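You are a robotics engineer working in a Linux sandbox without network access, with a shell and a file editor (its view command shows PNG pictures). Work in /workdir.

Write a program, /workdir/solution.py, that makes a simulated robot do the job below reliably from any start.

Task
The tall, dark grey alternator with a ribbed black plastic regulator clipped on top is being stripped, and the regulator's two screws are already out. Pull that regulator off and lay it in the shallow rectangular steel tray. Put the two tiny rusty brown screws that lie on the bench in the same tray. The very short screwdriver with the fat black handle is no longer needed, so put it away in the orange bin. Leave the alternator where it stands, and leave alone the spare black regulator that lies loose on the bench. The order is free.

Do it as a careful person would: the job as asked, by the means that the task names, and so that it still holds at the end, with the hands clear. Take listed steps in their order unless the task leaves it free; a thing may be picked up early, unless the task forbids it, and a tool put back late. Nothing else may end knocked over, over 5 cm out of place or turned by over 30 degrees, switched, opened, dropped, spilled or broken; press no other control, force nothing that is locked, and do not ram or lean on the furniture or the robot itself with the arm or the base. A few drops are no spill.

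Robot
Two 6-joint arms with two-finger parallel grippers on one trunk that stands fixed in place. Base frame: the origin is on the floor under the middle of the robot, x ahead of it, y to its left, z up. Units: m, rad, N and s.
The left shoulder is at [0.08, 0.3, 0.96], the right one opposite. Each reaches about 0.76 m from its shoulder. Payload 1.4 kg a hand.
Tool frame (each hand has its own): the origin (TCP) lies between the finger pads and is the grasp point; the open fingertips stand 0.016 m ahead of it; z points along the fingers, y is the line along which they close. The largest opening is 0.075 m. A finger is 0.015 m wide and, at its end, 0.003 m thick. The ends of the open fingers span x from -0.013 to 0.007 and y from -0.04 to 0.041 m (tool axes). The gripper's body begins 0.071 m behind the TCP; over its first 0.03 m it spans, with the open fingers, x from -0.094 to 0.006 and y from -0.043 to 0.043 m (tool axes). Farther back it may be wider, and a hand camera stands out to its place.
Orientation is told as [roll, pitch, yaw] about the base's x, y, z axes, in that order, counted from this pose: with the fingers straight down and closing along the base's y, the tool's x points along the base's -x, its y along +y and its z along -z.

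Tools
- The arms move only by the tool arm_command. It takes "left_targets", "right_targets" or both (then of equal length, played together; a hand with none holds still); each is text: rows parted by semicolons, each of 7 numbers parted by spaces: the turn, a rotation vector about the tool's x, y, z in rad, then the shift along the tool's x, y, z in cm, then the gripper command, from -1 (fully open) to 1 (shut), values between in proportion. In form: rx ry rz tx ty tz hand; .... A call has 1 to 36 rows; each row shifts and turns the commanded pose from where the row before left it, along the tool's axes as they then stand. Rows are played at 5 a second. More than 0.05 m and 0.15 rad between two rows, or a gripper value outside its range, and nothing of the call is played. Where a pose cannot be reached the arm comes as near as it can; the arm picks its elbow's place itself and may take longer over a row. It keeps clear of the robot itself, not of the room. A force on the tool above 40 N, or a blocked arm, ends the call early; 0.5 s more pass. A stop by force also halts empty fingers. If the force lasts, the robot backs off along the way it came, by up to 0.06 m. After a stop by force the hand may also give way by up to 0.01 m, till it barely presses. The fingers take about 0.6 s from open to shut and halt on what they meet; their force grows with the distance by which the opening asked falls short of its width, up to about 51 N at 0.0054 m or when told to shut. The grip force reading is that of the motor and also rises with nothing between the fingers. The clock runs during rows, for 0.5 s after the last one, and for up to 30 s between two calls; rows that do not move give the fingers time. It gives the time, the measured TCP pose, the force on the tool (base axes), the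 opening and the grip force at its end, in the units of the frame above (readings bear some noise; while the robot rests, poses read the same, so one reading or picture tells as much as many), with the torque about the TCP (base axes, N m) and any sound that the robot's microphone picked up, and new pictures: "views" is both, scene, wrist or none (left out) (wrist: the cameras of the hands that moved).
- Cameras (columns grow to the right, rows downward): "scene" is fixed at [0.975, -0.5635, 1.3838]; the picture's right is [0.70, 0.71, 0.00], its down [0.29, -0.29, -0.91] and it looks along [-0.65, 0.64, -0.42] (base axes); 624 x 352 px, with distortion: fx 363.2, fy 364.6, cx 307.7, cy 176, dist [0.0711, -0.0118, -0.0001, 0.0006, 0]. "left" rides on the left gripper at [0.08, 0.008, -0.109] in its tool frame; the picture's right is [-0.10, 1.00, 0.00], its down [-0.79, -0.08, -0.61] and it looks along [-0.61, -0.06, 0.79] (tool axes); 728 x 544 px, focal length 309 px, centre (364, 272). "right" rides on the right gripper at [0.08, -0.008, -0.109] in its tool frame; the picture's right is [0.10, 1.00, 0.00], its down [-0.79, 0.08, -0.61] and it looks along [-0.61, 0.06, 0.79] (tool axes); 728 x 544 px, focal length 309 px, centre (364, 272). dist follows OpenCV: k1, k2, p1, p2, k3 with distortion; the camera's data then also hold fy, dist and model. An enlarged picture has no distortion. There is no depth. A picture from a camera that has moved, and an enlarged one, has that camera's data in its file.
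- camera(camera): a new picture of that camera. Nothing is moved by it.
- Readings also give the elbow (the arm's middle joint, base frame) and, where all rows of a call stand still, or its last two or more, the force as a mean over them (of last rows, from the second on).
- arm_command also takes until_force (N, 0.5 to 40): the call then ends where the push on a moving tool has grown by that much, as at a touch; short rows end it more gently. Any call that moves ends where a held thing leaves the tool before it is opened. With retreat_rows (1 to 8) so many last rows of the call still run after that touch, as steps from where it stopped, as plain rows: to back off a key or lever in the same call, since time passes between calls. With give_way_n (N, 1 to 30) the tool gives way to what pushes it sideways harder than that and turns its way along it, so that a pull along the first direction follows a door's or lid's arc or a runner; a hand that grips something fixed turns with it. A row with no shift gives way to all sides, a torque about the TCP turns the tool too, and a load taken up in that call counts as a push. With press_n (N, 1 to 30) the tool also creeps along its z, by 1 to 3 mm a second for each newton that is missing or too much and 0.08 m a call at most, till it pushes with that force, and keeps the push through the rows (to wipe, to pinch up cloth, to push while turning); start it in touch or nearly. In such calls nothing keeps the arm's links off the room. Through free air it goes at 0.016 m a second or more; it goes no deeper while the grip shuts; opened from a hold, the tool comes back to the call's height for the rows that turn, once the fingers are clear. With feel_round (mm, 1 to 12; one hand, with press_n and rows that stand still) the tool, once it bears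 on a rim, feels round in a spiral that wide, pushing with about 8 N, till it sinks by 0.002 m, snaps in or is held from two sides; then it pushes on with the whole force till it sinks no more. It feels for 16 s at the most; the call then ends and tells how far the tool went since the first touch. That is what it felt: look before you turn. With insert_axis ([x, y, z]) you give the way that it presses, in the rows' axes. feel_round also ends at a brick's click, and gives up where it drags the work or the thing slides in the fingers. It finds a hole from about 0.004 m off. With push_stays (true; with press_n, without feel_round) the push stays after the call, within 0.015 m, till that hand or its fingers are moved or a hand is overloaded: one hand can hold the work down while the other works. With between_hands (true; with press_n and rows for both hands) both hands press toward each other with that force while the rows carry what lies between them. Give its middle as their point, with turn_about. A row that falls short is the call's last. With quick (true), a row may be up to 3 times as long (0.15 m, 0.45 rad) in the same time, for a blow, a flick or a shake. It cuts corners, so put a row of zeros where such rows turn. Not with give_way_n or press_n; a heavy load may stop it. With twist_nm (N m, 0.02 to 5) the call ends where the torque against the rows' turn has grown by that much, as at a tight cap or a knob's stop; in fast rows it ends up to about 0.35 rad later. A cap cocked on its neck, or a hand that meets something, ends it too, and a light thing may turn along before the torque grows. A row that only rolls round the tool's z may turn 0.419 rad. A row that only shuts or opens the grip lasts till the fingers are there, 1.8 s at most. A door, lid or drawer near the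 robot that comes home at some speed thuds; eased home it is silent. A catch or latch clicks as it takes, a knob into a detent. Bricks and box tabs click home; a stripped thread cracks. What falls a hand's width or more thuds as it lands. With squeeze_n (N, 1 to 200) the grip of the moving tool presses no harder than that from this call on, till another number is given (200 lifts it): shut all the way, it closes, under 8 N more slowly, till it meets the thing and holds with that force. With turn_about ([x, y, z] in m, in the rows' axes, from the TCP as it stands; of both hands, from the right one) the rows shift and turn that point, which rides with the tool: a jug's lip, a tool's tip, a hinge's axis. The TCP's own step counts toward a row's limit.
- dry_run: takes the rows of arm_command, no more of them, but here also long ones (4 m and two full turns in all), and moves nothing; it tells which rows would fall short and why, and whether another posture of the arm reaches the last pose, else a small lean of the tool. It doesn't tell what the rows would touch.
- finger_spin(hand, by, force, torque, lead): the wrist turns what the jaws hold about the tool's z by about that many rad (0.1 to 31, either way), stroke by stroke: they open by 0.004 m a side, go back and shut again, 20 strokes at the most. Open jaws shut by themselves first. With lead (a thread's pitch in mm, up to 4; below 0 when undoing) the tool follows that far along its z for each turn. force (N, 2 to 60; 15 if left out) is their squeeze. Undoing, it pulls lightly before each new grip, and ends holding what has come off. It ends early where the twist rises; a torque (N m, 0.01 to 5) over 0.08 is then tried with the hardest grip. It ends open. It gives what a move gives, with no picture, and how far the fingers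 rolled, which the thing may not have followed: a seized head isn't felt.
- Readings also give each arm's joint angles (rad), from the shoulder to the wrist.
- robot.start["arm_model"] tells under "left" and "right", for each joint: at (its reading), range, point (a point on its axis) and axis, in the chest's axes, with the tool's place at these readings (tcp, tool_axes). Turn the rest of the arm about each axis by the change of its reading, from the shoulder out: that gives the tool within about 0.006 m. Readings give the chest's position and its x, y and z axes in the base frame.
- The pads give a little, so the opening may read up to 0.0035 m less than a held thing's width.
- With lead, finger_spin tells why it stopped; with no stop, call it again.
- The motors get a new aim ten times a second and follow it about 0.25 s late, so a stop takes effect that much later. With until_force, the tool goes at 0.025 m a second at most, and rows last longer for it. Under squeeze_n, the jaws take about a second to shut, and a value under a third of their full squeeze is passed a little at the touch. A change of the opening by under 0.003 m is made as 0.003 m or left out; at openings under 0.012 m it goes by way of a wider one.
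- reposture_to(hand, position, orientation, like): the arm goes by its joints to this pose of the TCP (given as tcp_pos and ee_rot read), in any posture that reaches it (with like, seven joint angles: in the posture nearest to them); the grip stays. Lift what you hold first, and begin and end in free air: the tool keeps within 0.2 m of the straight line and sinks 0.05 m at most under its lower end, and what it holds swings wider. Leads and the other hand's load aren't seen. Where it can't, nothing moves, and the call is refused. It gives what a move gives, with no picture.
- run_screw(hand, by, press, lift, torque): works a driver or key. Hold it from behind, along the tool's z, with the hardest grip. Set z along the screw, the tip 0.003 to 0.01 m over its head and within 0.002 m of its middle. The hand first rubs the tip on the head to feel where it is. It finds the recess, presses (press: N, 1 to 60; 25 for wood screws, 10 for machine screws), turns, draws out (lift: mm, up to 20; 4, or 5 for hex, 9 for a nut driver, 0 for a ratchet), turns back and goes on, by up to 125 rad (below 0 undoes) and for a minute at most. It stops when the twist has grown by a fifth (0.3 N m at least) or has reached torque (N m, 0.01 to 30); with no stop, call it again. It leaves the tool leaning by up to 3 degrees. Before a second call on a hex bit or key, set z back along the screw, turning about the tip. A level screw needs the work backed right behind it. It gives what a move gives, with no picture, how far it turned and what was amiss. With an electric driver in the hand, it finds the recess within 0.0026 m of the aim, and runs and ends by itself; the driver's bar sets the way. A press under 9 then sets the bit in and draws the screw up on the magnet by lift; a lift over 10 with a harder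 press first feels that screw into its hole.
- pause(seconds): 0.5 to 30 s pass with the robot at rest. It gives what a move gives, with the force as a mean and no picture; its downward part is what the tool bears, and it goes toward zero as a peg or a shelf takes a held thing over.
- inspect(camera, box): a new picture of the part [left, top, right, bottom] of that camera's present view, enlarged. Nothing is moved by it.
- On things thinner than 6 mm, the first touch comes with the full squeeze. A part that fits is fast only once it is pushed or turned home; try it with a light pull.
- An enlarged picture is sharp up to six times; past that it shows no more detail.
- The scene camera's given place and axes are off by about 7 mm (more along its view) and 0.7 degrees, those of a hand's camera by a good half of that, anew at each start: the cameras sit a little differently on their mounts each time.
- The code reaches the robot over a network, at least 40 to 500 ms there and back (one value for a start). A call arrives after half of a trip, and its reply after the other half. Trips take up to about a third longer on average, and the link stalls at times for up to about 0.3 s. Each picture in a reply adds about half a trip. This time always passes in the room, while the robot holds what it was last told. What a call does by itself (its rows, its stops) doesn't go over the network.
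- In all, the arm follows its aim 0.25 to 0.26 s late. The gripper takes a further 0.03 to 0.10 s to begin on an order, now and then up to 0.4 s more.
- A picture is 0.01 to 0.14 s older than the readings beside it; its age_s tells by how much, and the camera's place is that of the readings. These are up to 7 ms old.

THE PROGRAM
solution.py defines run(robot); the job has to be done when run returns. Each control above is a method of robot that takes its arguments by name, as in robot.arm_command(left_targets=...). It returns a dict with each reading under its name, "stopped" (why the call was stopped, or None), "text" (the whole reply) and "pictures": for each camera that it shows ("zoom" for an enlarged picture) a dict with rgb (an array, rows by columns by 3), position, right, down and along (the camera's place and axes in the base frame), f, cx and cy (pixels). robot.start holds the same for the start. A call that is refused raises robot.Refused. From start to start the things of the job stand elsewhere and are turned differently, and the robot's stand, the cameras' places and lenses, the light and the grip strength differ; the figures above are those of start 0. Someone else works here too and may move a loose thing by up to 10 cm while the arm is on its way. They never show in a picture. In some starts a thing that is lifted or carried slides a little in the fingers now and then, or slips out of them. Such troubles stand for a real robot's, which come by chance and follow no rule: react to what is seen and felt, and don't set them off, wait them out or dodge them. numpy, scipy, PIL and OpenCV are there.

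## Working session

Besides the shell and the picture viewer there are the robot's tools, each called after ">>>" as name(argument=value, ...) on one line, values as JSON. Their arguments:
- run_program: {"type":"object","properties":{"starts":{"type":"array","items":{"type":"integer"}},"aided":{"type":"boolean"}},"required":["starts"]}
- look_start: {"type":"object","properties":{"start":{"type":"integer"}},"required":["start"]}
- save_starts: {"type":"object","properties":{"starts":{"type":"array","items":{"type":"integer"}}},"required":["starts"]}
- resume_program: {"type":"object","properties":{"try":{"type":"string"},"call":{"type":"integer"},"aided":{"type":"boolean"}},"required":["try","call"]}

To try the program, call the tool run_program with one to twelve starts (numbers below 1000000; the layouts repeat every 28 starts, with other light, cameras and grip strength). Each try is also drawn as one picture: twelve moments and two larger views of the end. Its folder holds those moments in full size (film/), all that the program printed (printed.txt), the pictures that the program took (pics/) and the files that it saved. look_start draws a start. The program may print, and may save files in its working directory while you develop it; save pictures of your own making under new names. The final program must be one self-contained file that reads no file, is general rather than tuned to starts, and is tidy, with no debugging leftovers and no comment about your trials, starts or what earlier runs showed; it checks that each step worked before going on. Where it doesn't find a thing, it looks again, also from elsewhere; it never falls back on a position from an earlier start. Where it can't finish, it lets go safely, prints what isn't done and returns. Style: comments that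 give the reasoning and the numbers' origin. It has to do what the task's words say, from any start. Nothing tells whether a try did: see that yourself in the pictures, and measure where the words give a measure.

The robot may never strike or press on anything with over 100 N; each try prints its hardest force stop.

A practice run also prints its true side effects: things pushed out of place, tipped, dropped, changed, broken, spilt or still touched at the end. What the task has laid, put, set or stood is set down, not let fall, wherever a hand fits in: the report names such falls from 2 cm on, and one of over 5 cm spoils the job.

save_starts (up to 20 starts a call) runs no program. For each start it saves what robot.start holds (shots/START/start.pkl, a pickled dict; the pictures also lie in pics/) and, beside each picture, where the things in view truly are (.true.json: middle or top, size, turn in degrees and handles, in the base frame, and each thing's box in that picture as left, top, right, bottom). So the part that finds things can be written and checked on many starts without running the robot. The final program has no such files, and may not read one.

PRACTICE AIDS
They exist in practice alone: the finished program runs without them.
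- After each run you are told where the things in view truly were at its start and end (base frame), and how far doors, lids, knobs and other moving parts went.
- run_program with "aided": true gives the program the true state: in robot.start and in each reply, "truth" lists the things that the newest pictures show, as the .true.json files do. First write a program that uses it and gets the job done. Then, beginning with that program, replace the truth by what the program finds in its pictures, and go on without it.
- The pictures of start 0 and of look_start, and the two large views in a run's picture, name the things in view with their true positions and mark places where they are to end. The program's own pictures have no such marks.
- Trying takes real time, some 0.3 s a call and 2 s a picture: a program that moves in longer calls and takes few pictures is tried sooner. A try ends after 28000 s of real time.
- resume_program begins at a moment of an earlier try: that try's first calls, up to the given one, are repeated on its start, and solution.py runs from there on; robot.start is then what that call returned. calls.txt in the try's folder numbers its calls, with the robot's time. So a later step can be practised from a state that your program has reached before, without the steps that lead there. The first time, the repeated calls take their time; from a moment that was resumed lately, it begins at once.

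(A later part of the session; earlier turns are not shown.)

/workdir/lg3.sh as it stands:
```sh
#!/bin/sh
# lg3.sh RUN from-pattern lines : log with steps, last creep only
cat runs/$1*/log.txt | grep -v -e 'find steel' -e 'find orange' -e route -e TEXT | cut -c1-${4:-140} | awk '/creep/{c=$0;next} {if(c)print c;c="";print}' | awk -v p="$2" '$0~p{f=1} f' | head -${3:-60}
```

```bash
cd /workdir && cat src/f_charts.py src/g_things.py | head -c 29500
```

```text
# ---------------------------------------------------------------- charts

WHOLE_BENCH = (0.25, -0.6), (0.8, 0.6)  # all that the arms can reach
SHARED_BENCH = (0.3, -0.3), (0.62, 0.3)  # what both of them can


class Chart:
    """A level rectangle of the room as a picture: rows go along x, columns along y."""

    def __init__(self, low, high, step):
        self.step = step
        self.xy = np.stack(np.meshgrid(np.arange(low[0], high[0], step),
                                       np.arange(low[1], high[1], step), indexing="ij"), -1)

    def level(self, z):
        return np.dstack([self.xy, np.full(self.xy.shape[:2], z)])

    def colours(self, views, z):
        """What each view shows of this level, and where it shows it: what lies at this very height
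        comes out at the same place in all of them. Beyond 46 cm a pixel is too coarse (1.5 mm)."""
        points, colours, seen = self.level(z), [], []
        for view in views:
            offsets = points - view.place
            near = (offsets @ view.axes[:, 2] > 0.03) & (np.linalg.norm(offsets, axis=-1) < 0.46)
            blur = max(0.3, 0.4 * self.step * view.focal / 0.25)  # against aliasing
            colours.append(sample(cv2.GaussianBlur(view.rgb, (0, 0), blur), view.pixels(points)))
            seen.append((view.sees(points) > 0.5) & near)
        return np.array(colours, np.float32), np.array(seen)

    def paleness(self, views, z):
        """Near 1 where this level is as pale and grey as the bench, less where dark or coloured."""
        colours, seen = self.colours(views, z)
        colour = (colours * seen[..., None]).sum(0) / np.maximum(seen.sum(0), 1)[..., None]
        colour = cv2.GaussianBlur(colour.astype(np.float32), (0, 0), 2 * MM / self.step)
        return colour.min(2) / np.maximum(colour.max(2), 0.66 * np.percentile(colour, 85) + 1)

    def at(self, image, points):
        """What an image of the chart's size holds below these points."""
        return sample(image, (points[:, :2] - self.xy[0, 0])[:, ::-1] / self.step)

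    def lightest(self, views, room, height):
        """A place is empty if some view sees through it to something light. Of many views the
        second lightest is taken, as one may have something light in its way."""
        colours, seen = self.colours(views, room.bench + height)
        seen &= [~room.walled_off(view.place, self.level(room.bench + height)) for view in views]
        light = np.sort(lightness(colours) * seen, axis=0)[::-1]
        light = np.where(seen.sum(0) > 3, light[1 % len(views)], light[0])
        return np.where(seen.any(0), light, lightness(np.full(3, 100)))  # unseen: neither

    def edges(self, views, z):
        """The views' mean edge field at this level; edges at other heights wash out."""
        colours, seen = self.colours(views, z)
        seen = np.array([cv2.erode(s.astype(np.float32), np.ones((5, 5))) for s in seen])[..., None]
        fields = np.array([edge_field(colour.mean(2), 0.7) for colour in colours])
        return cv2.GaussianBlur((fields * seen).sum(0) / (seen.sum(0) + 0.5), (0, 0), 0.7)

    def correlate(self, image, points, weights):
        """The weighted sum of the image over a pattern of points, laid at every place."""
        cells = np.round(points[:, :2] / self.step).astype(int)
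        reach = np.abs(cells).max()
        kernel = np.zeros((2 * reach + 1,) * 2, np.float32)
        np.add.at(kernel, tuple(cells.T + reach), weights)
        return cv2.filter2D(np.ascontiguousarray(image, np.float32), -1, kernel,
                            borderType=cv2.BORDER_CONSTANT)

    def peaks(self, rating, count, apart):
        """Row and column of the highest places that are the best within this distance."""
        window = np.ones((2 * round(apart / self.step) + 1,) * 2)
        cells = np.argwhere((rating == cv2.dilate(rating, window)) & (rating > 0))
        return cells[np.argsort(-rating[tuple(cells.T)])[:count]]

    def best_poses(self, rate, poses, count):
        """The best few of these poses, shifted to any place; rate(pose) rates all its shifts."""
        rating, best = np.zeros(self.xy.shape[:2]), np.zeros(self.xy.shape[:2], int)
        for index, pose in enumerate(poses):
            new = rate(pose)
            best[new > rating] = index
            rating = np.maximum(rating, new)
        return [np.r_[self.xy[i, j], poses[best[i, j]][2:]]
                for i, j in self.peaks(rating, count, 0.01)]


# ---------------------------------------------------------------- finding things
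# Shapes are in mm, as measured in calibrated hand pictures.

def mirrored(half):
    return list(half) + [(x, -y, z) for x, y, z in half[::-1]]


def arc(x, y, z, radius, first, last):
    return [(x + radius * np.cos(a), y + radius * np.sin(a), z)
            for a in np.linspace(first, last, 1 + int((last - first) / 15)) * DEG]


def rim(length, width, corner):
    x, y = length / 2 - corner, width / 2 - corner
    loop = mirrored(arc(x, y, 0, corner, 0, 90) + arc(-x, y, 0, corner, 90, 180))
    return loop + loop[:1]


def block(length, width, bottom, top):
    """Points all over a block about the origin."""
    ends = [(-length / 2, length / 2, -width / 2, width / 2, z) for z in (bottom, top)]
    return filled(wedge(*ends), 8) * MM


def alike(pose, other, tolerance):
    """A turn counts by how far it moves a point 50 mm from the origin."""
    swing = distance(*turned([(0.05, 0, 0)], [pose, other]))
    return max(distance(pose[:3], other[:3]), swing) < tolerance


def around(point, radius=0.16):
    """An area that still holds a thing after someone has moved it by 10 cm."""
    return point[:2] - radius, point[:2] + radius


def showing(views, pose):
    """The nearest few views that have this place in sight."""
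    spots = pose[:3] + grid((-0.03, 0, 0.03), (-0.03, 0, 0.03), (0,))
    views = [view for view in views if view.sees(spots).mean() > 0.3]
    return sorted(views, key=lambda v: distance(v.place, pose[:3]) - v.sees(spots).mean())[:5]


def colour_at(views, points):
    """The usual colour that the views show at these points."""
    seen = [sample(v.rgb, v.pixels(points))[v.sees(points) > 0.5] for v in views]
    return np.median(np.concatenate(seen + [[(128, 128, 128)]]), 0)


class Thing:
    """Something to be found. Its least rating lies between what it gets and what clutter gets."""
    posts = ()  # upright cylinders that it takes up: x, y, radius, bottom and top over the bench
    period = np.pi  # it looks the same after this turn
    chart_step, least_views = 2 * MM, 1

    def candidates(self, views, chart, room, last):
        """Poses with their ratings: a sweep over all places and yaws, then a fit of the best."""
        guesses = self.sweep(views, chart, room) + ([] if last is None else [last])
        found = []
        for pose in guesses:
            best = showing([v for v in views if not room.hidden(v.place, pose, 0.012)], pose)
            if len(best) >= min(len(views), self.least_views):
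                pose, rating = self.fit(best, pose, room)
                found.append((pose, rating - self.doubt(pose, room)))
        return found

    def doubt(self, pose, room):
        """What speaks against this pose, as so much less rating."""
        return 0

    def rated(self, views, area, room):
        """The poses in this area at which the thing may be with their ratings, the best first."""
        last, found = room.poses.get(self), []
        for pose, rating in self.candidates(views, Chart(*area, self.chart_step), room, last):
            ahead = 0 if last is None else last[3]
            pose = posed(pose, ahead + wrap(pose[3] - ahead, self.period), *pose[4:])
            # Where it was before, less proof will do.
            unmoved = last is not None and alike(pose, last, 0.012)
            if room.inland(pose) > -0.008:
                found.append((rating * (1.5 if unmoved else 1), pose))
        found.sort(key=lambda entry: -entry[0])
        log('  find', self.name, len(views), ' | '.join('%.2f %s %s' % (r, np.round(p[:3] * 1e3).astype(int), np.round(p[3:] / DEG).astype(int)) for r, p in found[:3]))
        return found

    def find(self, views, area, room, proof=1.0):
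        return [pose for rating, pose in self.rated(views, area, room)
                if rating > proof * self.least_rating]


class EdgedThing(Thing):
    """A thing that is known by its edges and by a colour."""
    least_rating = 0.15
    attitudes, yaw_step = [(0, 0, 0)], 4 * DEG  # the sweep's rise in mm, pitch and roll in degrees
    steps = posed((2 * MM, 2 * MM, 0), 2 * DEG)  # how the fit moves it

    def sweep(self, views, chart, room):
        """The outline is laid over the charts' edges, in layers of 6 mm, at every place and yaw."""
        z = room.bench + self.height
        field = functools.cache(lambda level: chart.edges(views, z + level))

        def rate(pose):
            points = placed(self.outline.points, pose)
            tx, ty, tz = turned(self.outline.tangents, pose).T
            levels = np.round((points[:, 2] - z) / 0.006) * 0.006
            weights = np.array([tx * tx - ty * ty, -2 * tx * ty])  # 0 for upright edges
            return sum(chart.correlate(field(level)[..., i], points[levels == level],
                                       weights[i, levels == level])
                       for level in set(levels[np.abs(tz) < 0.9]) for i in (0, 1))

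        guesses = []
        for rise, pitch, roll in self.attitudes:
            poses = [posed((0, 0, z + rise * MM), yaw, pitch * DEG, roll * DEG)
                     for yaw in np.arange(0, self.period, self.yaw_step)]
            guesses += [pose for pose in chart.best_poses(rate, poses, 30) if self.has_colour(
                showing(views, pose), pose)][:2 + 3 // len(self.attitudes)]
        return guesses

    def fit(self, views, pose, room):
        """The nearest pose whose edges lie on those in the pictures, and how well they do."""
        for blur in (2, 1):
            pose, rating = climb(lambda p: self.outline.match(views, p, blur), pose,
                                 self.steps * blur / 2, 3)
        # Stripes and clutter match just as well a little to the side; the thing itself does not.
        aside = [posed(at, *pose[3:]) for at in placed(grid((-7, 7), (-7, 7), (0,)) * MM, pose)]
        return pose, rating - max(0, self.outline.match(views, aside, 1).mean())


class Container(EdgedThing):
    """Known by the outer and the inner edge of its rim; the measures are in mm."""
    floor = 0.003  # over the bench

    def __init__(self, name, length, width, height, wall, corner, has_colour):
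        rims = [rim(length - 2 * d, width - 2 * d, max(0, corner - d)) for d in (0, wall)]
        self.outline = Outline([np.array(line) * MM for line in rims], 4 * MM)
        self.name, self.has_colour = name, has_colour
        self.size, self.height = np.array([length, width]) * MM, height * MM

    def way_in(self, stance):
        return raised(stance, self.height + CLEAR + DROOP)


def is_black(views, points):
    colour = colour_at(views, points)
    return colour.max() < 130 and np.ptp(colour) < 30


def is_grey(views, pose):
    colour = colour_at(views, placed(grid((-50, 0, 50), (-30, 0, 30), (0,)) * MM, pose))
    return colour.min() > 0.65 * colour.max()


def is_orange(views, pose):
    red, green, blue = colour_at(views, placed(grid((-60, 0, 60), (-30, 0, 30), (0,)) * MM, pose))
    return red > 2 * blue and green > 1.3 * blue and green > 0.3 * red


TRAY = Container("steel tray", 149, 100, 21, 2, 10, is_grey)
BIN = Container("orange bin", 166, 99, 68, 2.5, 0, is_orange)


# ---------------------------------------------------------------- the parts to be put away

class Part(Thing):
    """A thing to be picked up. It has: body, points all over it; grips, each an opening of the
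    fingers and points on it that they may go round, the best grip first; widths, what a good grip
    may read; box, where it belongs; and places, the options (cost, x, y, heading) for its middle
    in that box."""
    squeeze = 200  # N, here no limit
    rank_cost = 0.005  # a grip has to have so much more room than the one before it
    depths = (0.007, 0.003)  # the fingertips go so far past the point of the grip
    most_tip, tip_cost = 30 * DEG, 0.011  # how far from level it may be laid down; cost per rad
    blade = np.zeros((0, 3))  # points where it may or may not stick out further
    lift_speed, run_up = 0.05, 0.04  # the way in begins clear of the thickest part, the handle

    def grasps(self, pose, opening, points, bearing):
        """Options (cost, stance) across the long axis; a loose thing lines up as the jaws shut.
        Tilted, or with their very tips, the fingers get at a thing that lies by a wall."""
        options, body, axis = [], placed(self.body, pose), turned([(1, 0, 0)], pose)[0]
        for swing, tilt in grid(np.arange(0, 360, 10), np.arange(-30, 31, 15)) * DEG:
            heading, roll = wrap(pose[3] + swing), np.sign(np.cos(swing)) * pose[5] + tilt
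            askew = np.arcsin(min(1, abs(axis @ tool_axes(posed(pose, heading, 0, roll))[:, 1])))
            if abs(wrap(heading - bearing)) > 110 * DEG or askew > 41 * DEG:
                continue
            for (point, at), lean, depth in itertools.product(
                    zip(points, placed(points, pose)), np.arange(6, 63, 6) * DEG, self.depths):
                stance = backed_off(posed(at, heading, lean, roll), -depth)
                x, y, z = ((body - stance[:3]) @ tool_axes(stance)).T
                between = (z < 0) & (0.83 * z - 0.007 < x) & (x < 0.007)  # the fingers' outline
                spare = opening / 2 - np.abs(y[between]).max(initial=0)
                if spare > 1.5 * MM:
                    options.append((0.03 * askew + 0.01 * abs(tilt) + 0.004 * abs(roll)
                                    + 0.01 * abs(lean - 30 * DEG) + 0.5 * (self.depths[0] - depth)
                                    + 0.2 * distance(point, points.mean(0)) + max(0, 0.005 - spare),
                                    stance))
        return options

    def way_in(self, stance):
        """Along the fingers, but flat ones too come from a little above."""
        along = tool_axes(posed(stance, stance[3], min(stance[4], 72 * DEG), stance[5]))[:, 2]
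        return stance - posed(self.run_up * along)


class Screw(Part):
    """A 10 mm head on a short shank, known by its colour; it stands on the shank or lies."""
    name, height, least_rating, chart_step = "screw", 0.008, 0.6, MM
    body, posts = block(10, 10, -8, 4), np.array([(0, 0, 6, 0, 16)]) * MM
    grips, widths, squeeze, box = [(0.024, None)], (0.002, 0.014), 30, TRAY
    most_tip, tip_cost = 70 * DEG, 0.005
    # At the tray's near end, which leaves the rest of it to the regulator.
    places = [(0.1 * (abs(x + 0.047) + abs(abs(y) - 0.02)) + 0.004 * abs(heading), x, y, heading)
              for x, y, heading in grid(np.arange(-55, -34, 4) * MM, np.arange(-28, 29, 4) * MM,
                                        np.arange(-30, 41, 10) * DEG)]

    @staticmethod
    def rustiness(colours, step):
        """1 where a chart shows a screw's colour: darker and yellower than what is round it, with
        red over green over blue by some 10 % each. Leads, bin and copper are far more vivid."""
        own = np.log(cv2.GaussianBlur(colours, (0, 0), 1.2 * MM / step) + 8)
        around = np.log(cv2.medianBlur(colours.astype(np.uint8), 2 * round(0.016 / step) + 1) + 8.0)
        red, yellow = own[..., 0] - own[..., 1], own[..., 1] - own[..., 2]
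        cues = [(around - own).mean(2) / 0.25, (yellow - around[..., 1] + around[..., 2]) / 0.035,
                (red + 0.01) / 0.03, (0.24 - red) / 0.06, (0.22 - yellow) / 0.06,
                (0.45 - np.ptp(around, axis=2)) / 0.1]
        return np.clip(cues, 0, 1).prod(0)

    def candidates(self, views, chart, room, last):
        """Screw-sized rusty spots, but for those on the other things; lying, it is half as high.
        In the tray less proof will do: its floor is clean, and its wall may hide half of it."""
        return [(pose, rating * (1.6 if room.beside_boxes(pose) < 0 else 1))
                for height in (self.height, self.height / 2)
                for pose, rating in self.spots(views, chart, room.bench + height)
                if not room.taken(pose[:3], but=[self])]

    def spots(self, views, chart, z):
        rust, ranges = np.zeros((2, len(views), *chart.xy.shape[:2]), np.float32)
        for i, view in enumerate(views):
            (colour,), (shown,) = chart.colours([view], z)
            ranges[i] = np.where(shown, np.linalg.norm(chart.xy - view.place[:2], axis=2), np.inf)
            if shown.any():
                colour[~shown] = np.median(colour[shown], 0)  # the black fingers are no background
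                rust[i] = self.rustiness(colour, chart.step) * shown
        nearest = np.sort(ranges, 0)[:4]  # more views, from further off, would only blur it
        rust = (rust * (ranges <= nearest[-1])).sum(0) / len(nearest)
        ring = np.array(arc(0, 0, 0, 13, 0, 345)) * MM  # larger brown things reach out to here
        rating = cv2.GaussianBlur(rust, (0, 0), 2.5 * MM / chart.step)
        rating -= 2 * chart.correlate(rust, ring, 1 / len(ring))
        return [(posed((*chart.xy[i, j], z)), rating[i, j])
                for i, j in chart.peaks(rating, 10, 0.006)]

    def grasps(self, pose, opening, points, bearing):
        """From any side, and under the alternator with flat fingers. It goes to the middle of the
        pads, as any of their edges would shoot it off like a cherry stone."""
        options, angles = [], grid(np.arange(-90, 91, 10), np.arange(15, 90, 6), (-25, 0, 25)) * DEG
        for askew, lean, tilt in angles:
            # In tool axes, from the fingertips; flat pads are near the bench for a longer stretch.
            middle = np.array([-4, 0, -np.interp(lean / DEG, (57, 75), (7, 11))]) * MM
            stance = posed(pose, bearing + askew, lean, tilt)
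            options.append((0.004 * abs(askew) + 0.006 * lean + 0.015 * abs(tilt),
                            stance - posed(tool_axes(stance) @ middle)))
        return options


class Screwdriver(Part):
    """Known by its handle: a black rod with round ends on a paler ground. The origin is the
    handle's middle; x points to the blade. That is hard to see, so both ends get room for it."""
    name, height, period, least_rating = "screwdriver", 0.016, 2 * np.pi, 0.35
    body = np.array([(x, y, z) for x in np.linspace(-30, 32, 11) for y, z, _ in
                     arc(0, 0, 0, np.interp(x, (20, 32), (15.5, 7)), 0, 345)[::2]]) * MM
    blade = block(118, 4, -2, 2)
    posts = np.array([(x, 0, 14 if abs(x) < 30 else 9, 0, 34) for x in range(-54, 55, 12)]) * MM
    grips = [(0.042, grid((-10, 0, 10), (-3, 0, 3), (0,)) * MM),
             (0.020, grid((42, 45, 48), (-3, 0, 3), (0,)) * MM)]  # the blade stands off any wall
    rank_cost = 0.015  # the blade is a last resort, as it may be at the other end
    widths, depths, most_tip, box = (0.004, 0.036), (0.011, 0.005), 90 * DEG, BIN
    places = [(0.02 * abs(x + 0.015), x, 0, 0) for x in np.arange(-20, 21, 4) * MM]
    steps = posed((3 * MM, 3 * MM, 0), 4 * DEG)
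    # Points all round its silhouette: the share of the way to an end, and the outward direction.
    loop = np.array([(end, end * np.cos(a), np.sin(a)) for end in (-1, 1)
                     for a in np.linspace(-90, 90, 15) * DEG]
                    + [(at, 0, side) for side in (-1, 1) for at in np.linspace(-0.9, 0.9, 15)])

    def sweep(self, views, chart, room):
        # Inside the handle all views see black; on each side of it some view sees the ground.
        light = chart.lightest(views, room, self.height)
        inside = grid(np.arange(-26, 27, 4), (-10, -5, 0, 5, 10), (0,)) * MM
        sides = np.array_split(Outline([np.array(rim(92, 50, 24)) * MM], 3 * MM).points, 4)

        def rate(pose):
            within, *beside = (chart.correlate(light, turned(points, pose), 1 / len(points))
                               for points in (inside, *sides))
            return np.min(beside, 0) - within

        poses = [posed((0, 0, room.bench + self.height), yaw) for yaw in np.arange(0, 180, 8) * DEG]
        return chart.best_poses(rate, poses, 10)

    def contrast(self, view, poses, width, room):
        """For each pose and point of the loop: 1 where it is far darker inside than outside, and
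        whether the view shows that point."""
        axis, ray = turned([(1, 0, 0)], poses), unit(poses[:, None, :3] - view.place)
        side = unit(np.cross(axis, ray))
        share, along, across = self.loop.T[..., None]
        outward = along * np.cross(ray, side) + across * side
        # The handle is 64 mm long, with edges rounded by 8 mm, and 30 mm thick give or take 3.
        radial = outward - (outward * axis).sum(-1, keepdims=True) * axis
        radial /= np.linalg.norm(radial, axis=-1, keepdims=True) + 0.1
        points = poses[:, None, :3] + (24 * share * axis + 7.7 * radial + 8 * outward) * MM
        offsets = (1.5 * MM + width * np.array([0, 0.5, 1]).reshape(3, 1, 1, 1)) * outward
        out, inner = (sample(view.light, view.pixels(points + s * offsets)) for s in (1, -1))
        shown = view.sees(points + offsets[2]) * view.sees(points - offsets[2]) > 0.9
        shown &= ~room.walled_off(view.place, points + offsets[1])
        shown &= ~room.against_alternator(view, points + offsets[1])  # that is as dark
        return np.tanh(2 * (out - inner)).mean(0), shown

    def match(self, views, poses, width, room):
        ratings = []
        for view in views:
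            steps, shown = self.contrast(view, poses, width, room)
            # Other black things fill a part of the outline; only the handle has no weak stretch.
            weakest = np.sort(np.where(shown, steps, 1))[:, :15].mean(1)
            # A glimpse does not count in full.
            usual = (steps * shown).sum(1) / np.maximum(shown.sum(1), 40)
            ratings.append(np.minimum(usual, (usual + weakest) / 2))
        # From some sides it is hidden, or stands against other black things.
        return np.average(np.sort(ratings, 0)[::-1][:3], 0, (2, 2, 1)[:len(views)])

    def fit(self, views, pose, room):
        for width in (6 * MM, 3 * MM):
            pose, rating = climb(lambda poses: self.match(views, poses, width, room), pose,
                                 self.steps * width / (6 * MM), 2)
        if rating < self.least_rating / 2:
            return pose, rating

        def score(poses):
            return self.match(views, poses, 3 * MM, room) + self.blade_match(views, poses, room)

        # Half hidden, the handle leaves its yaw open by some 20 degrees; the blade settles that.
        fan = np.array([posed(pose, pose[3] + flip + swing, np.cos(flip) * pose[4])
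                        for flip, swing in grid((0, 180), np.arange(-24, 25, 1.5)) * DEG])
        pose, _ = climb(score, fan[score(fan).argmax()], self.steps / 3, 2)
        plain = max(0, self.blade_match(views, pose[None], room)[0] - 0.07)  # beyond mere chance
        return pose, (self.match(views, pose[None], 3 * MM, room)[0] + plain
                      + self.newness(views, pose, room))

    @staticmethod
    def newness(views, pose, room):
        """It speaks for a place if it has turned darker since the first pictures than any shadow
        makes it. That helps where the handle has fallen among other black things."""
        core = placed(grid((-18, -6, 6, 18), (-8, 0, 8), (0,)) * MM, pose)
        then = lightness(colour_at(showing(room.first_views, pose), core))
        now = max((lightness(colour_at([view], core)) for view in views
                   if view.sees(core).any() and not room.against_alternator(view, core).any()),
                  default=then)
        return np.interp(then - now, (0.5, 0.8), (0, 0.15))

    @staticmethod
    def blade_match(views, poses, room):
        """How plain both edges of the 6 mm blade are; it counts less than half the handle. Lines
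        that go on beyond its tip, like those of the bench's edge, do not count."""
        axis, ratings = turned([(1, 0, 0)], poses), []
        middle = poses[:, None, :3] + np.r_[36:51:2, 66:81:2][:, None] * MM * axis
        for view in views:
            edges = middle + np.multiply.outer((-2.8 * MM, 2.8 * MM),
                                               unit(np.cross(axis, middle - view.place)))
            match = view.edge_match(edges, axis, 1) * ~room.walled_off(view.place, edges)
            blade, beyond = (half.mean(2).min(0) for half in np.split(match, 2, axis=2))
            ratings.append(blade - np.maximum(beyond, 0))
        return 0.45 * np.mean(ratings, 0)

    def doubt(self, pose, room):
        """It does not reach into another thing by more than the models' errors. Whatever else
        looked like it in the first pictures is a shadow or clutter."""
        doubt = max(0, -0.004 - room.gap(placed(self.body, pose), but=DRIVER_FORMS)) / 0.03
        first, views = room.first_poses.get(SCREWDRIVER, pose), showing(room.first_views, pose)
        if distance(first[:3], pose[:3]) > 0.03 and views:
            doubt += max(0, self.match(views, pose[None], 4 * MM, room)[0])
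        return doubt


class FallenScrewdriver(Screwdriver):
    """After a fall it may lean on a rim or stand in a gap. It is then told from the clutter by
    being black where nothing was."""
    name, least_rating, least_views, chart_step = "fallen screwdriver", 0.4, 2, 3 * MM
    steps, run_up = posed((3 * MM, 3 * MM, 3 * MM), 8 * DEG, 8 * DEG), 0.09  # past its upper end

    def sweep(self, views, chart, room):
        guesses = super().sweep(views, chart, room)[:4]
        for point in room.newly_black(views, chart)[:4]:
            ray = unit(point - min(views, key=lambda view: distance(view.place, point)).place)
            trials = grid(np.arange(-24, 25, 8), np.arange(0, 180, 18), np.arange(-72, 91, 18))
            poses = np.array([posed(point + way * ray, yaw, pitch)
                              for way, yaw, pitch in trials * (MM, DEG, DEG)])
            ratings = self.match(showing(views, point) or views, poses, 8 * MM, room)
            guesses += list(poses[np.argsort(-ratings)[:2]])
        return guesses

    def doubt(self, pose, room):
        """It neither floats nor sinks into the bench by more than the fit's error."""
        body = placed(self.body, pose)
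        gap = min(body[:, 2].min() - room.bench, max(0, room.gap(body, but=DRIVER_FORMS)))
        return super().doubt(pose, room) + max(0, abs(gap) - 0.008) / 0.03


class Regulator(EdgedThing, Part):
    """The regulator, right way up on the bench or in the tray. The origin is on its body's top,
    where that is widest; x points to its round cap, which goes over the alternator's shaft."""
    name, height, period, least_rating = "regulator", 0.018, 2 * np.pi, 0.27
    steps = posed((2 * MM, 2 * MM, 1.5 * MM), 2 * DEG)
    posts = np.array([(x, 0, 20, 0, 30) for x in (-8, 15, 40)]) * MM
    grips = [(opening * MM, np.array([point]) * MM)  # by its body, its socket or its cap
             for opening, point in ((58, (2, 0, -5)), (34, (-22, 0, -7)), (48, (47, 0, -8)))]
    widths, box = (0.009, 0.046), TRAY
    places = [(0.1 * abs(x - 0.018) + 0.1 * abs(y) + 0.01 * abs(heading), x, y, heading)
              for x, y, heading in grid(np.arange(-22, 27, 4) * MM, np.arange(-12, 13, 6) * MM,
                                        np.arange(-10, 21, 10) * DEG)]
    edges = [mirrored([(14, 12, 0), (14, 19.3, 0), (0, 21, 0), (-15.3, 11.8, 0), (-15.3, 9.3, 0),
                       (-28, 9.3, 0)]),  # body and socket
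             mirrored([(-28, 9.3, 0), (-28, 9.3, -10.5)]),  # the socket's mouth
             mirrored([(11.5, 12, 0.9), (-6.5, 12, 0.9)]),  # the ribbed plate
             arc(44.5, 0, 11.8, 14, 0, 360),  # the cap, and then two metal strips
             *[[(18, y, 6.8), (30, y, 6.8)] for y in (-6.6, -3.8, 3.8, 6.6)]]
    body = np.r_[block(86, 19, -16, 0) + (0.015, 0, 0), block(20, 38, -16, 0) + (0.004, 0, 0),
                 block(24, 26, -16, 12) + (0.044, 0, 0),  # with its cap and its two ears
                 block(12, 60, -16, -12) + (0.024, 0, 0)]

    def __init__(self):
        self.outline = Outline([np.array(line) * MM for line in self.edges], 1.5 * MM)

    def has_colour(self, views, pose):
        return is_black(views, placed(grid((-20, -10, 44), (-5, 5), (0,)) * MM, pose))

    def doubt(self, pose, room):
        """What lay here in the first pictures already is the spare one."""
        views = showing(room.first_views, pose)
        return 1 if views and self.fit(views, pose, room)[1] > 0.6 * self.least_rating else 0


class MountedRegulator(Regulator):
    """The regulator on the alternator. At that height the spare one cannot match."""
    name, height, least_rating, lift_speed = "regulator on the alternator", 0.141, 0.2, 0.025
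    posts, doubt, grips, widths = (), Thing.doubt, Regulator.grips[:1], (0.036, 0.046)

    def has_colour(self, views, pose):
        """The alternator's body, under the cap, is about as dark."""
        under = placed(grid((14, 44, 74), (-30, 0, 30), (-100, -70, -40)) * MM, pose)
        return super().has_colour(views, pose) and is_black(views, under)

    def grasps(self, pose, opening, points, bearing):
        "
```

```bash
cd /workdir && cat src/f_charts.py src/g_things.py | tail -c +29501; ./lg3.sh 074_start157 'STATE.*advance screwdriver' 70 160 | cut -c1-150
```

```text
""By the body's two sides, as upright as the arm's reach allows."""
        point = placed([(0.008, 0, -0.010)], pose)[0]
        return [(0.01 * lean, posed(point, wrap(pose[3] + flip), lean, np.cos(flip) * pose[5]))
                for flip, lean in grid((0, 180), np.arange(36, 72, 2)) * DEG]

    def way_in(self, stance):
        """Straight up: the shaft stands 20 mm deep in the cap, and the arm may sag by as much."""
        return raised(stance, 0.048)


class CrookedRegulator(MountedRegulator):
    """If it slips during the pull, it sinks back, or its cap comes to lie on top of the shaft."""
    attitudes = [(0, 0, 0), (6, 0, 0), (5, 12, 0)]
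    steps = posed((2 * MM, 2 * MM, 1.5 * MM), 2 * DEG, 3 * DEG, 3 * DEG)


class FallenRegulator(Regulator):
    """After a fall it may lean on the tray's rim or on the alternator."""
    name, height, least_rating, steps = "fallen regulator", 0.021, 0.3, CrookedRegulator.steps * 2
    attitudes = [(0, 0, 0), (0, 12, 0), (10, -8, 0), (8, 28, 0)] + [
        (rise, pitch, side * roll) for rise, roll in ((5, 22), (9, 45), (18, 45))
        for pitch in (0, 16) for side in (1, -1)]
    yaw_step, chart_step = 8 * DEG, 3 * MM


class UpturnedRegulator(FallenRegulator):
    """It may land on its back; the origin is then on its underside."""
    edges = [mirrored([(30, 8, 0), (14, 8, 0), (14, 19, 0), (0, 21, 0), (-17, 11.8, 0)]),  # body
             mirrored([(-17, 8, -5.5), (-28, 8, -5.5)]),  # socket
             *[arc(43, 0, 2, radius, 0, 360) for radius in (10.5, 14)],  # the hollow cap
             *[arc(24, y, 1.2, radius, 0, 360) for y in (-23, 23) for radius in (3, 6.5)]]  # bushes
    body = (0, 0, -0.016) - Regulator.body * (-1, 1, 1)


class Alternator(Thing):
    """Its pose is that of the regulator on it."""
    height = MountedRegulator.height
    # Its drum, which rounds off to the pulley that it stands on; the shaft or cap; the regulator's
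    # socket; a lug with its web; and four bolts' bosses.
    posts = np.array([(44.5, 0, radius, bottom, top) for radius, bottom, top in
                      ((67, 34, 148), (61, 28, 34), (54, 23, 28), (32, 0, 23), (30, 148, 156))]
                     + [(-19, 0, 13, 120, 144), (-39, -39.5, 12, 35, 59), (-22, -31, 15, 35, 59)]
                     + [(44.5 + 70 * np.cos(a), 70 * np.sin(a), 8, 44, 100)
                        for a in np.arange(29, 360, 90) * DEG]) * MM


ALTERNATOR, SCREWS = Alternator(), (Screw(), Screw())
SCREWDRIVER, REGULATOR = Screwdriver(), Regulator()
SEATED, CROOKED = MountedRegulator(), CrookedRegulator()
# The forms in which one and the same thing may turn up.
DRIVER_FORMS = SCREWDRIVER, FallenScrewdriver()
LOOSE = REGULATOR, UpturnedRegulator(), FallenRegulator()


def forms_of(thing):
    return next((forms for forms in (DRIVER_FORMS, LOOSE) if thing in forms), (thing,))
STATE 98 advance screwdriver
   step right [ 342.1 -299.9 1067.8    2.6   16.    -1.4] [ 5.  -0.4 -1.2] 75.0 [3.3 1.3 1.7]
  stance left (array([572.4, 278.5, 987.9, -35.9,  35. ,   0. ]), 'room 70.9')
   step left [572.4 278.5 987.9 -35.9  35.    0. ] [-0.2 -3.3  4.1] 75.0 [-1.9 -2.2 -0.7]
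   look19 left
  stance left (array([568.8, 247.2, 993.1,  -5.9,  30. ,   0. ]), 'room 78.2')
   step left [568.8 247.2 993.1  -5.9  30.    0. ] [0.  1.6 4.3] 75.0 [-9.4  0.7 -4.3]
   look20 left
  stance left (array([565.9, 215.8, 987.9,  24.1,  35. ,   0. ]), 'room 50.4')
   step left [565.9 215.8 987.9  24.1  35.    0. ] [1.4 1.5 1.8] 75.0 [ 6.5 -2.1  3.4]
   look21 left
  find screwdriver 3 0.71 [626 241 898] [0 0 0] | 0.71 [626 241 898] [0 0 0] | 0.05 [606 335 898] [26  0  0]
  find fallen screwdriver 3 0.48 [625 241 899] [0 0 0] | 0.24 [580  99 911] [-26 -40   0] | 0.07 [563 105 926] [152  42   0]
  stance left (array([631. , 241. , 888.3,  -0.3,  30. ,   0. ]), 'room 60.2')
  stance left (array([631. , 241. , 888.3,  -0.3,  30. ,   0. ]), 'room 60.2')
   step left [611.  241.1 922.9  -0.3  30.    0. ] [-0.8 -2.3  4.1] 42.0 [ 3.8 -1.2  0.6]
   look22 left
  find screwdriver 1 0.95 [624 242 898] [2 0 0] | 0.95 [624 242 898] [2 0 0] | 0.95 [623 242 898] [2 0 0]
   sideways -0.7
   creep [ 3.1 -0.8  3.9] [0.2 0.6 9.3] [-1.2 -0.4 -2.2]
   step left [611.  241.8 922.9  -0.3  30.    0. ] [-0.2  2.5 -5.8] 42.0 [ 9.6 -0.9  2.6]
TROUBLE the fingers met something at the screwdriver
== screwdriver
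STATE 119 advance screwdriver
  stance left (array([574.4, 278.7, 987.9, -35.9,  35. ,   0. ]), 'room 70.9')
   step left [607.2 247.8 934.3  -3.8  30.    0. ] [ -1.2  -4.1 -11.6] 42.0 [ 2.1 -0.8 -1.5]
   step left [574.4 278.7 987.9 -35.9  35.    0. ] [ 1.6 -1.7 -8.6] 42.0 [ 0.1  0.  -2.3]
   look23 left
  stance left (array([570.8, 247.3, 993.1,  -5.9,  30. ,   0. ]), 'room 78.4')
   step left [570.8 247.3 993.1  -5.9  30.    0. ] [0.9 2.1 4.9] 42.0 [3.6 0.9 2.7]
   look24 left
  stance left (array([567.9, 215.9, 987.9,  24.1,  35. ,   0. ]), 'room 49.3')
   step left [567.9 215.9 987.9  24.1  35.    0. ] [-1.   3.8  1.4] 42.0 [-11.1   3.8  -4.8]
   look25 left
  find screwdriver 3 0.69 [626 240 898] [0 0 0] | 0.69 [625 240 898] [0 0 0] | 0.08 [615 340 898] [22  0  0]
  find fallen screwdriver 3 0.46 [625 241 898] [0 0 0] | 0.24 [578  99 912] [-18 -40   0] | 0.17 [571 103 920] [154  40   0]
  stance left (array([632.9, 240.2, 889.6,   0.3,  42. ,   0. ]), 'room 32.3')
  stance left (array([632.9, 240.2, 889.6,   0.3,  42. ,   0. ]), 'room 32.3')
   step left [606.1 240.1 919.4   0.3  42.    0. ] [-0.3 -3.3 -3.3] 42.0 [ 8.9 -2.6  1.2]
   look26 left
  find screwdriver 1 0.72 [627 242 898] [-180    0    0] | 0.72 [627 242 898] [-179    0    0] | 0.72 [627 242 898] [-179    0    0]
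   sideways -1.5
   step left [606.1 241.6 919.4   0.3  42.    0. ] [-0.2 -2.7 -3.5] 42.0 [ 7.2 -2.   1.2]
   creep [-0.2 -0.8  0.8] [0.8 0.6 1.6] [-4.9 -0.1 -0.9]
  grip 25.8 [-3.4  1.3  0.9]
   lift [ -6.    1.3 -17.6] 25.8 [-7.4  1.3 -3.8]
STATE 140 picked screwdriver left
  stance left (array([522.5, -41.1, 890. , -10. ,  44. ,   0. ]), 'room 11.4')
   step left [623.5 229.9 906.4  -0.   40.    0.4] [-1.1  2.5 -5.7] 25.8 [-5.2  1.2 -1.3]
   step left [620.2 224.7 919.   -0.4  40.1   0.4] [ -4.4   3.  -17. ] 25.8 [ 5.6 -1.3 -2.1]
   step left [583.2 168.  927.1  -2.7  41.    0.3] [ -2.4   1.6 -10.6] 25.8 [ 5.7 -1.5  0.1]
   step left [550.2 136.5 926.   -4.3  41.7   0.2] [ -2.6   2.1 -10. ] 25.8 [ 6.  -2.2 -0.6]
   step left [517.3 107.9 927.8   9.7  42.1   0.2] [ -3.9   3.3 -11. ] 25.8 [-4.2  3.2 -3.8]
   step left [510.   98.7 928.4   9.3  42.3   0.2] [-1.4  1.7 -9.2] 25.8 [ 7.  -3.4 -1. ]
   step left [496.5  62.  924.7  -3.5  42.8   0.1] [-0.4  4.8 -8.8] 25.8 [ 4.1 -2.6 -0.8]
   step left [495.8  31.1 926.5 -53.   43.2   0.1] [-4.7  0.7 -1.1] 25.8 [-4.1  1.3 -2.1]
   step left [503.1   0.1 924.2 -54.   43.6   0. ] [-2.9  3.8 -0.8] 25.8 [-6.8  4.8 -1.8]
   step left [507.1  -3.9 924.2 -50.5  43.6   0. ] [-4.2  4.4 -2.2] 25.8 [-5.4  2.7 -1.3]
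   step left [510.5 -19.9 924.8 -43.2  43.7   0. ] [-4.6  6.  -2.8] 25.8 [-4.9  3.4 -0.3]
   step left [515.1 -29.1 921.4 -32.3  43.9   0. ] [-2.8  4.5 -0.8] 25.8 [ 0.4 -1.2 -0.4]
   step left [525.1 -37.7 910.  -17.6  44.    0. ] [-1.8  4.  -0.1] 25.8 [-7.7  7.2 -2. ]
   step left [522.5 -41.1 920.  -10.   44.    0. ] [-1.   3.6  0.1] 25.8 [-2.7  3.8 -1.6]
   look27 left
   creep [-0.5  0.7 -3.1] [-6.7  7.8 -8.9] [ 4.2 -4.2  1.4]
   step left [522.5 -41.1 920.  -10.   44.    0. ] [-0.1  0.2  6. ] 35.9 [-6.9  7.4 -1.9]
== screwdriver
STATE 167 advance screwdriver
   step left [513.9 -24.5 943.   -9.6  43.5  -0.3] [-0.4 -1.9 -5.2] 35.9 [ 6.8 -6.   0.9]
   step left [ 344.2  303.5 1074.2    0.9   21.1   -0.9] [ 1.5 -1.2 -4.4] 35.9 [ 2.  -1.1  1.4]
  stance right (array([491.1, -79.7, 997.5,  59.8,  25. ,   0. ]), 'room 83.5')
```

```bash
cd /workdir && cp -r src old/src_ctx13a && du -sh runs && df -h . | tail -1
```

```text
18G	runs
/dev/vda        252G   20G   62G  24% /
```

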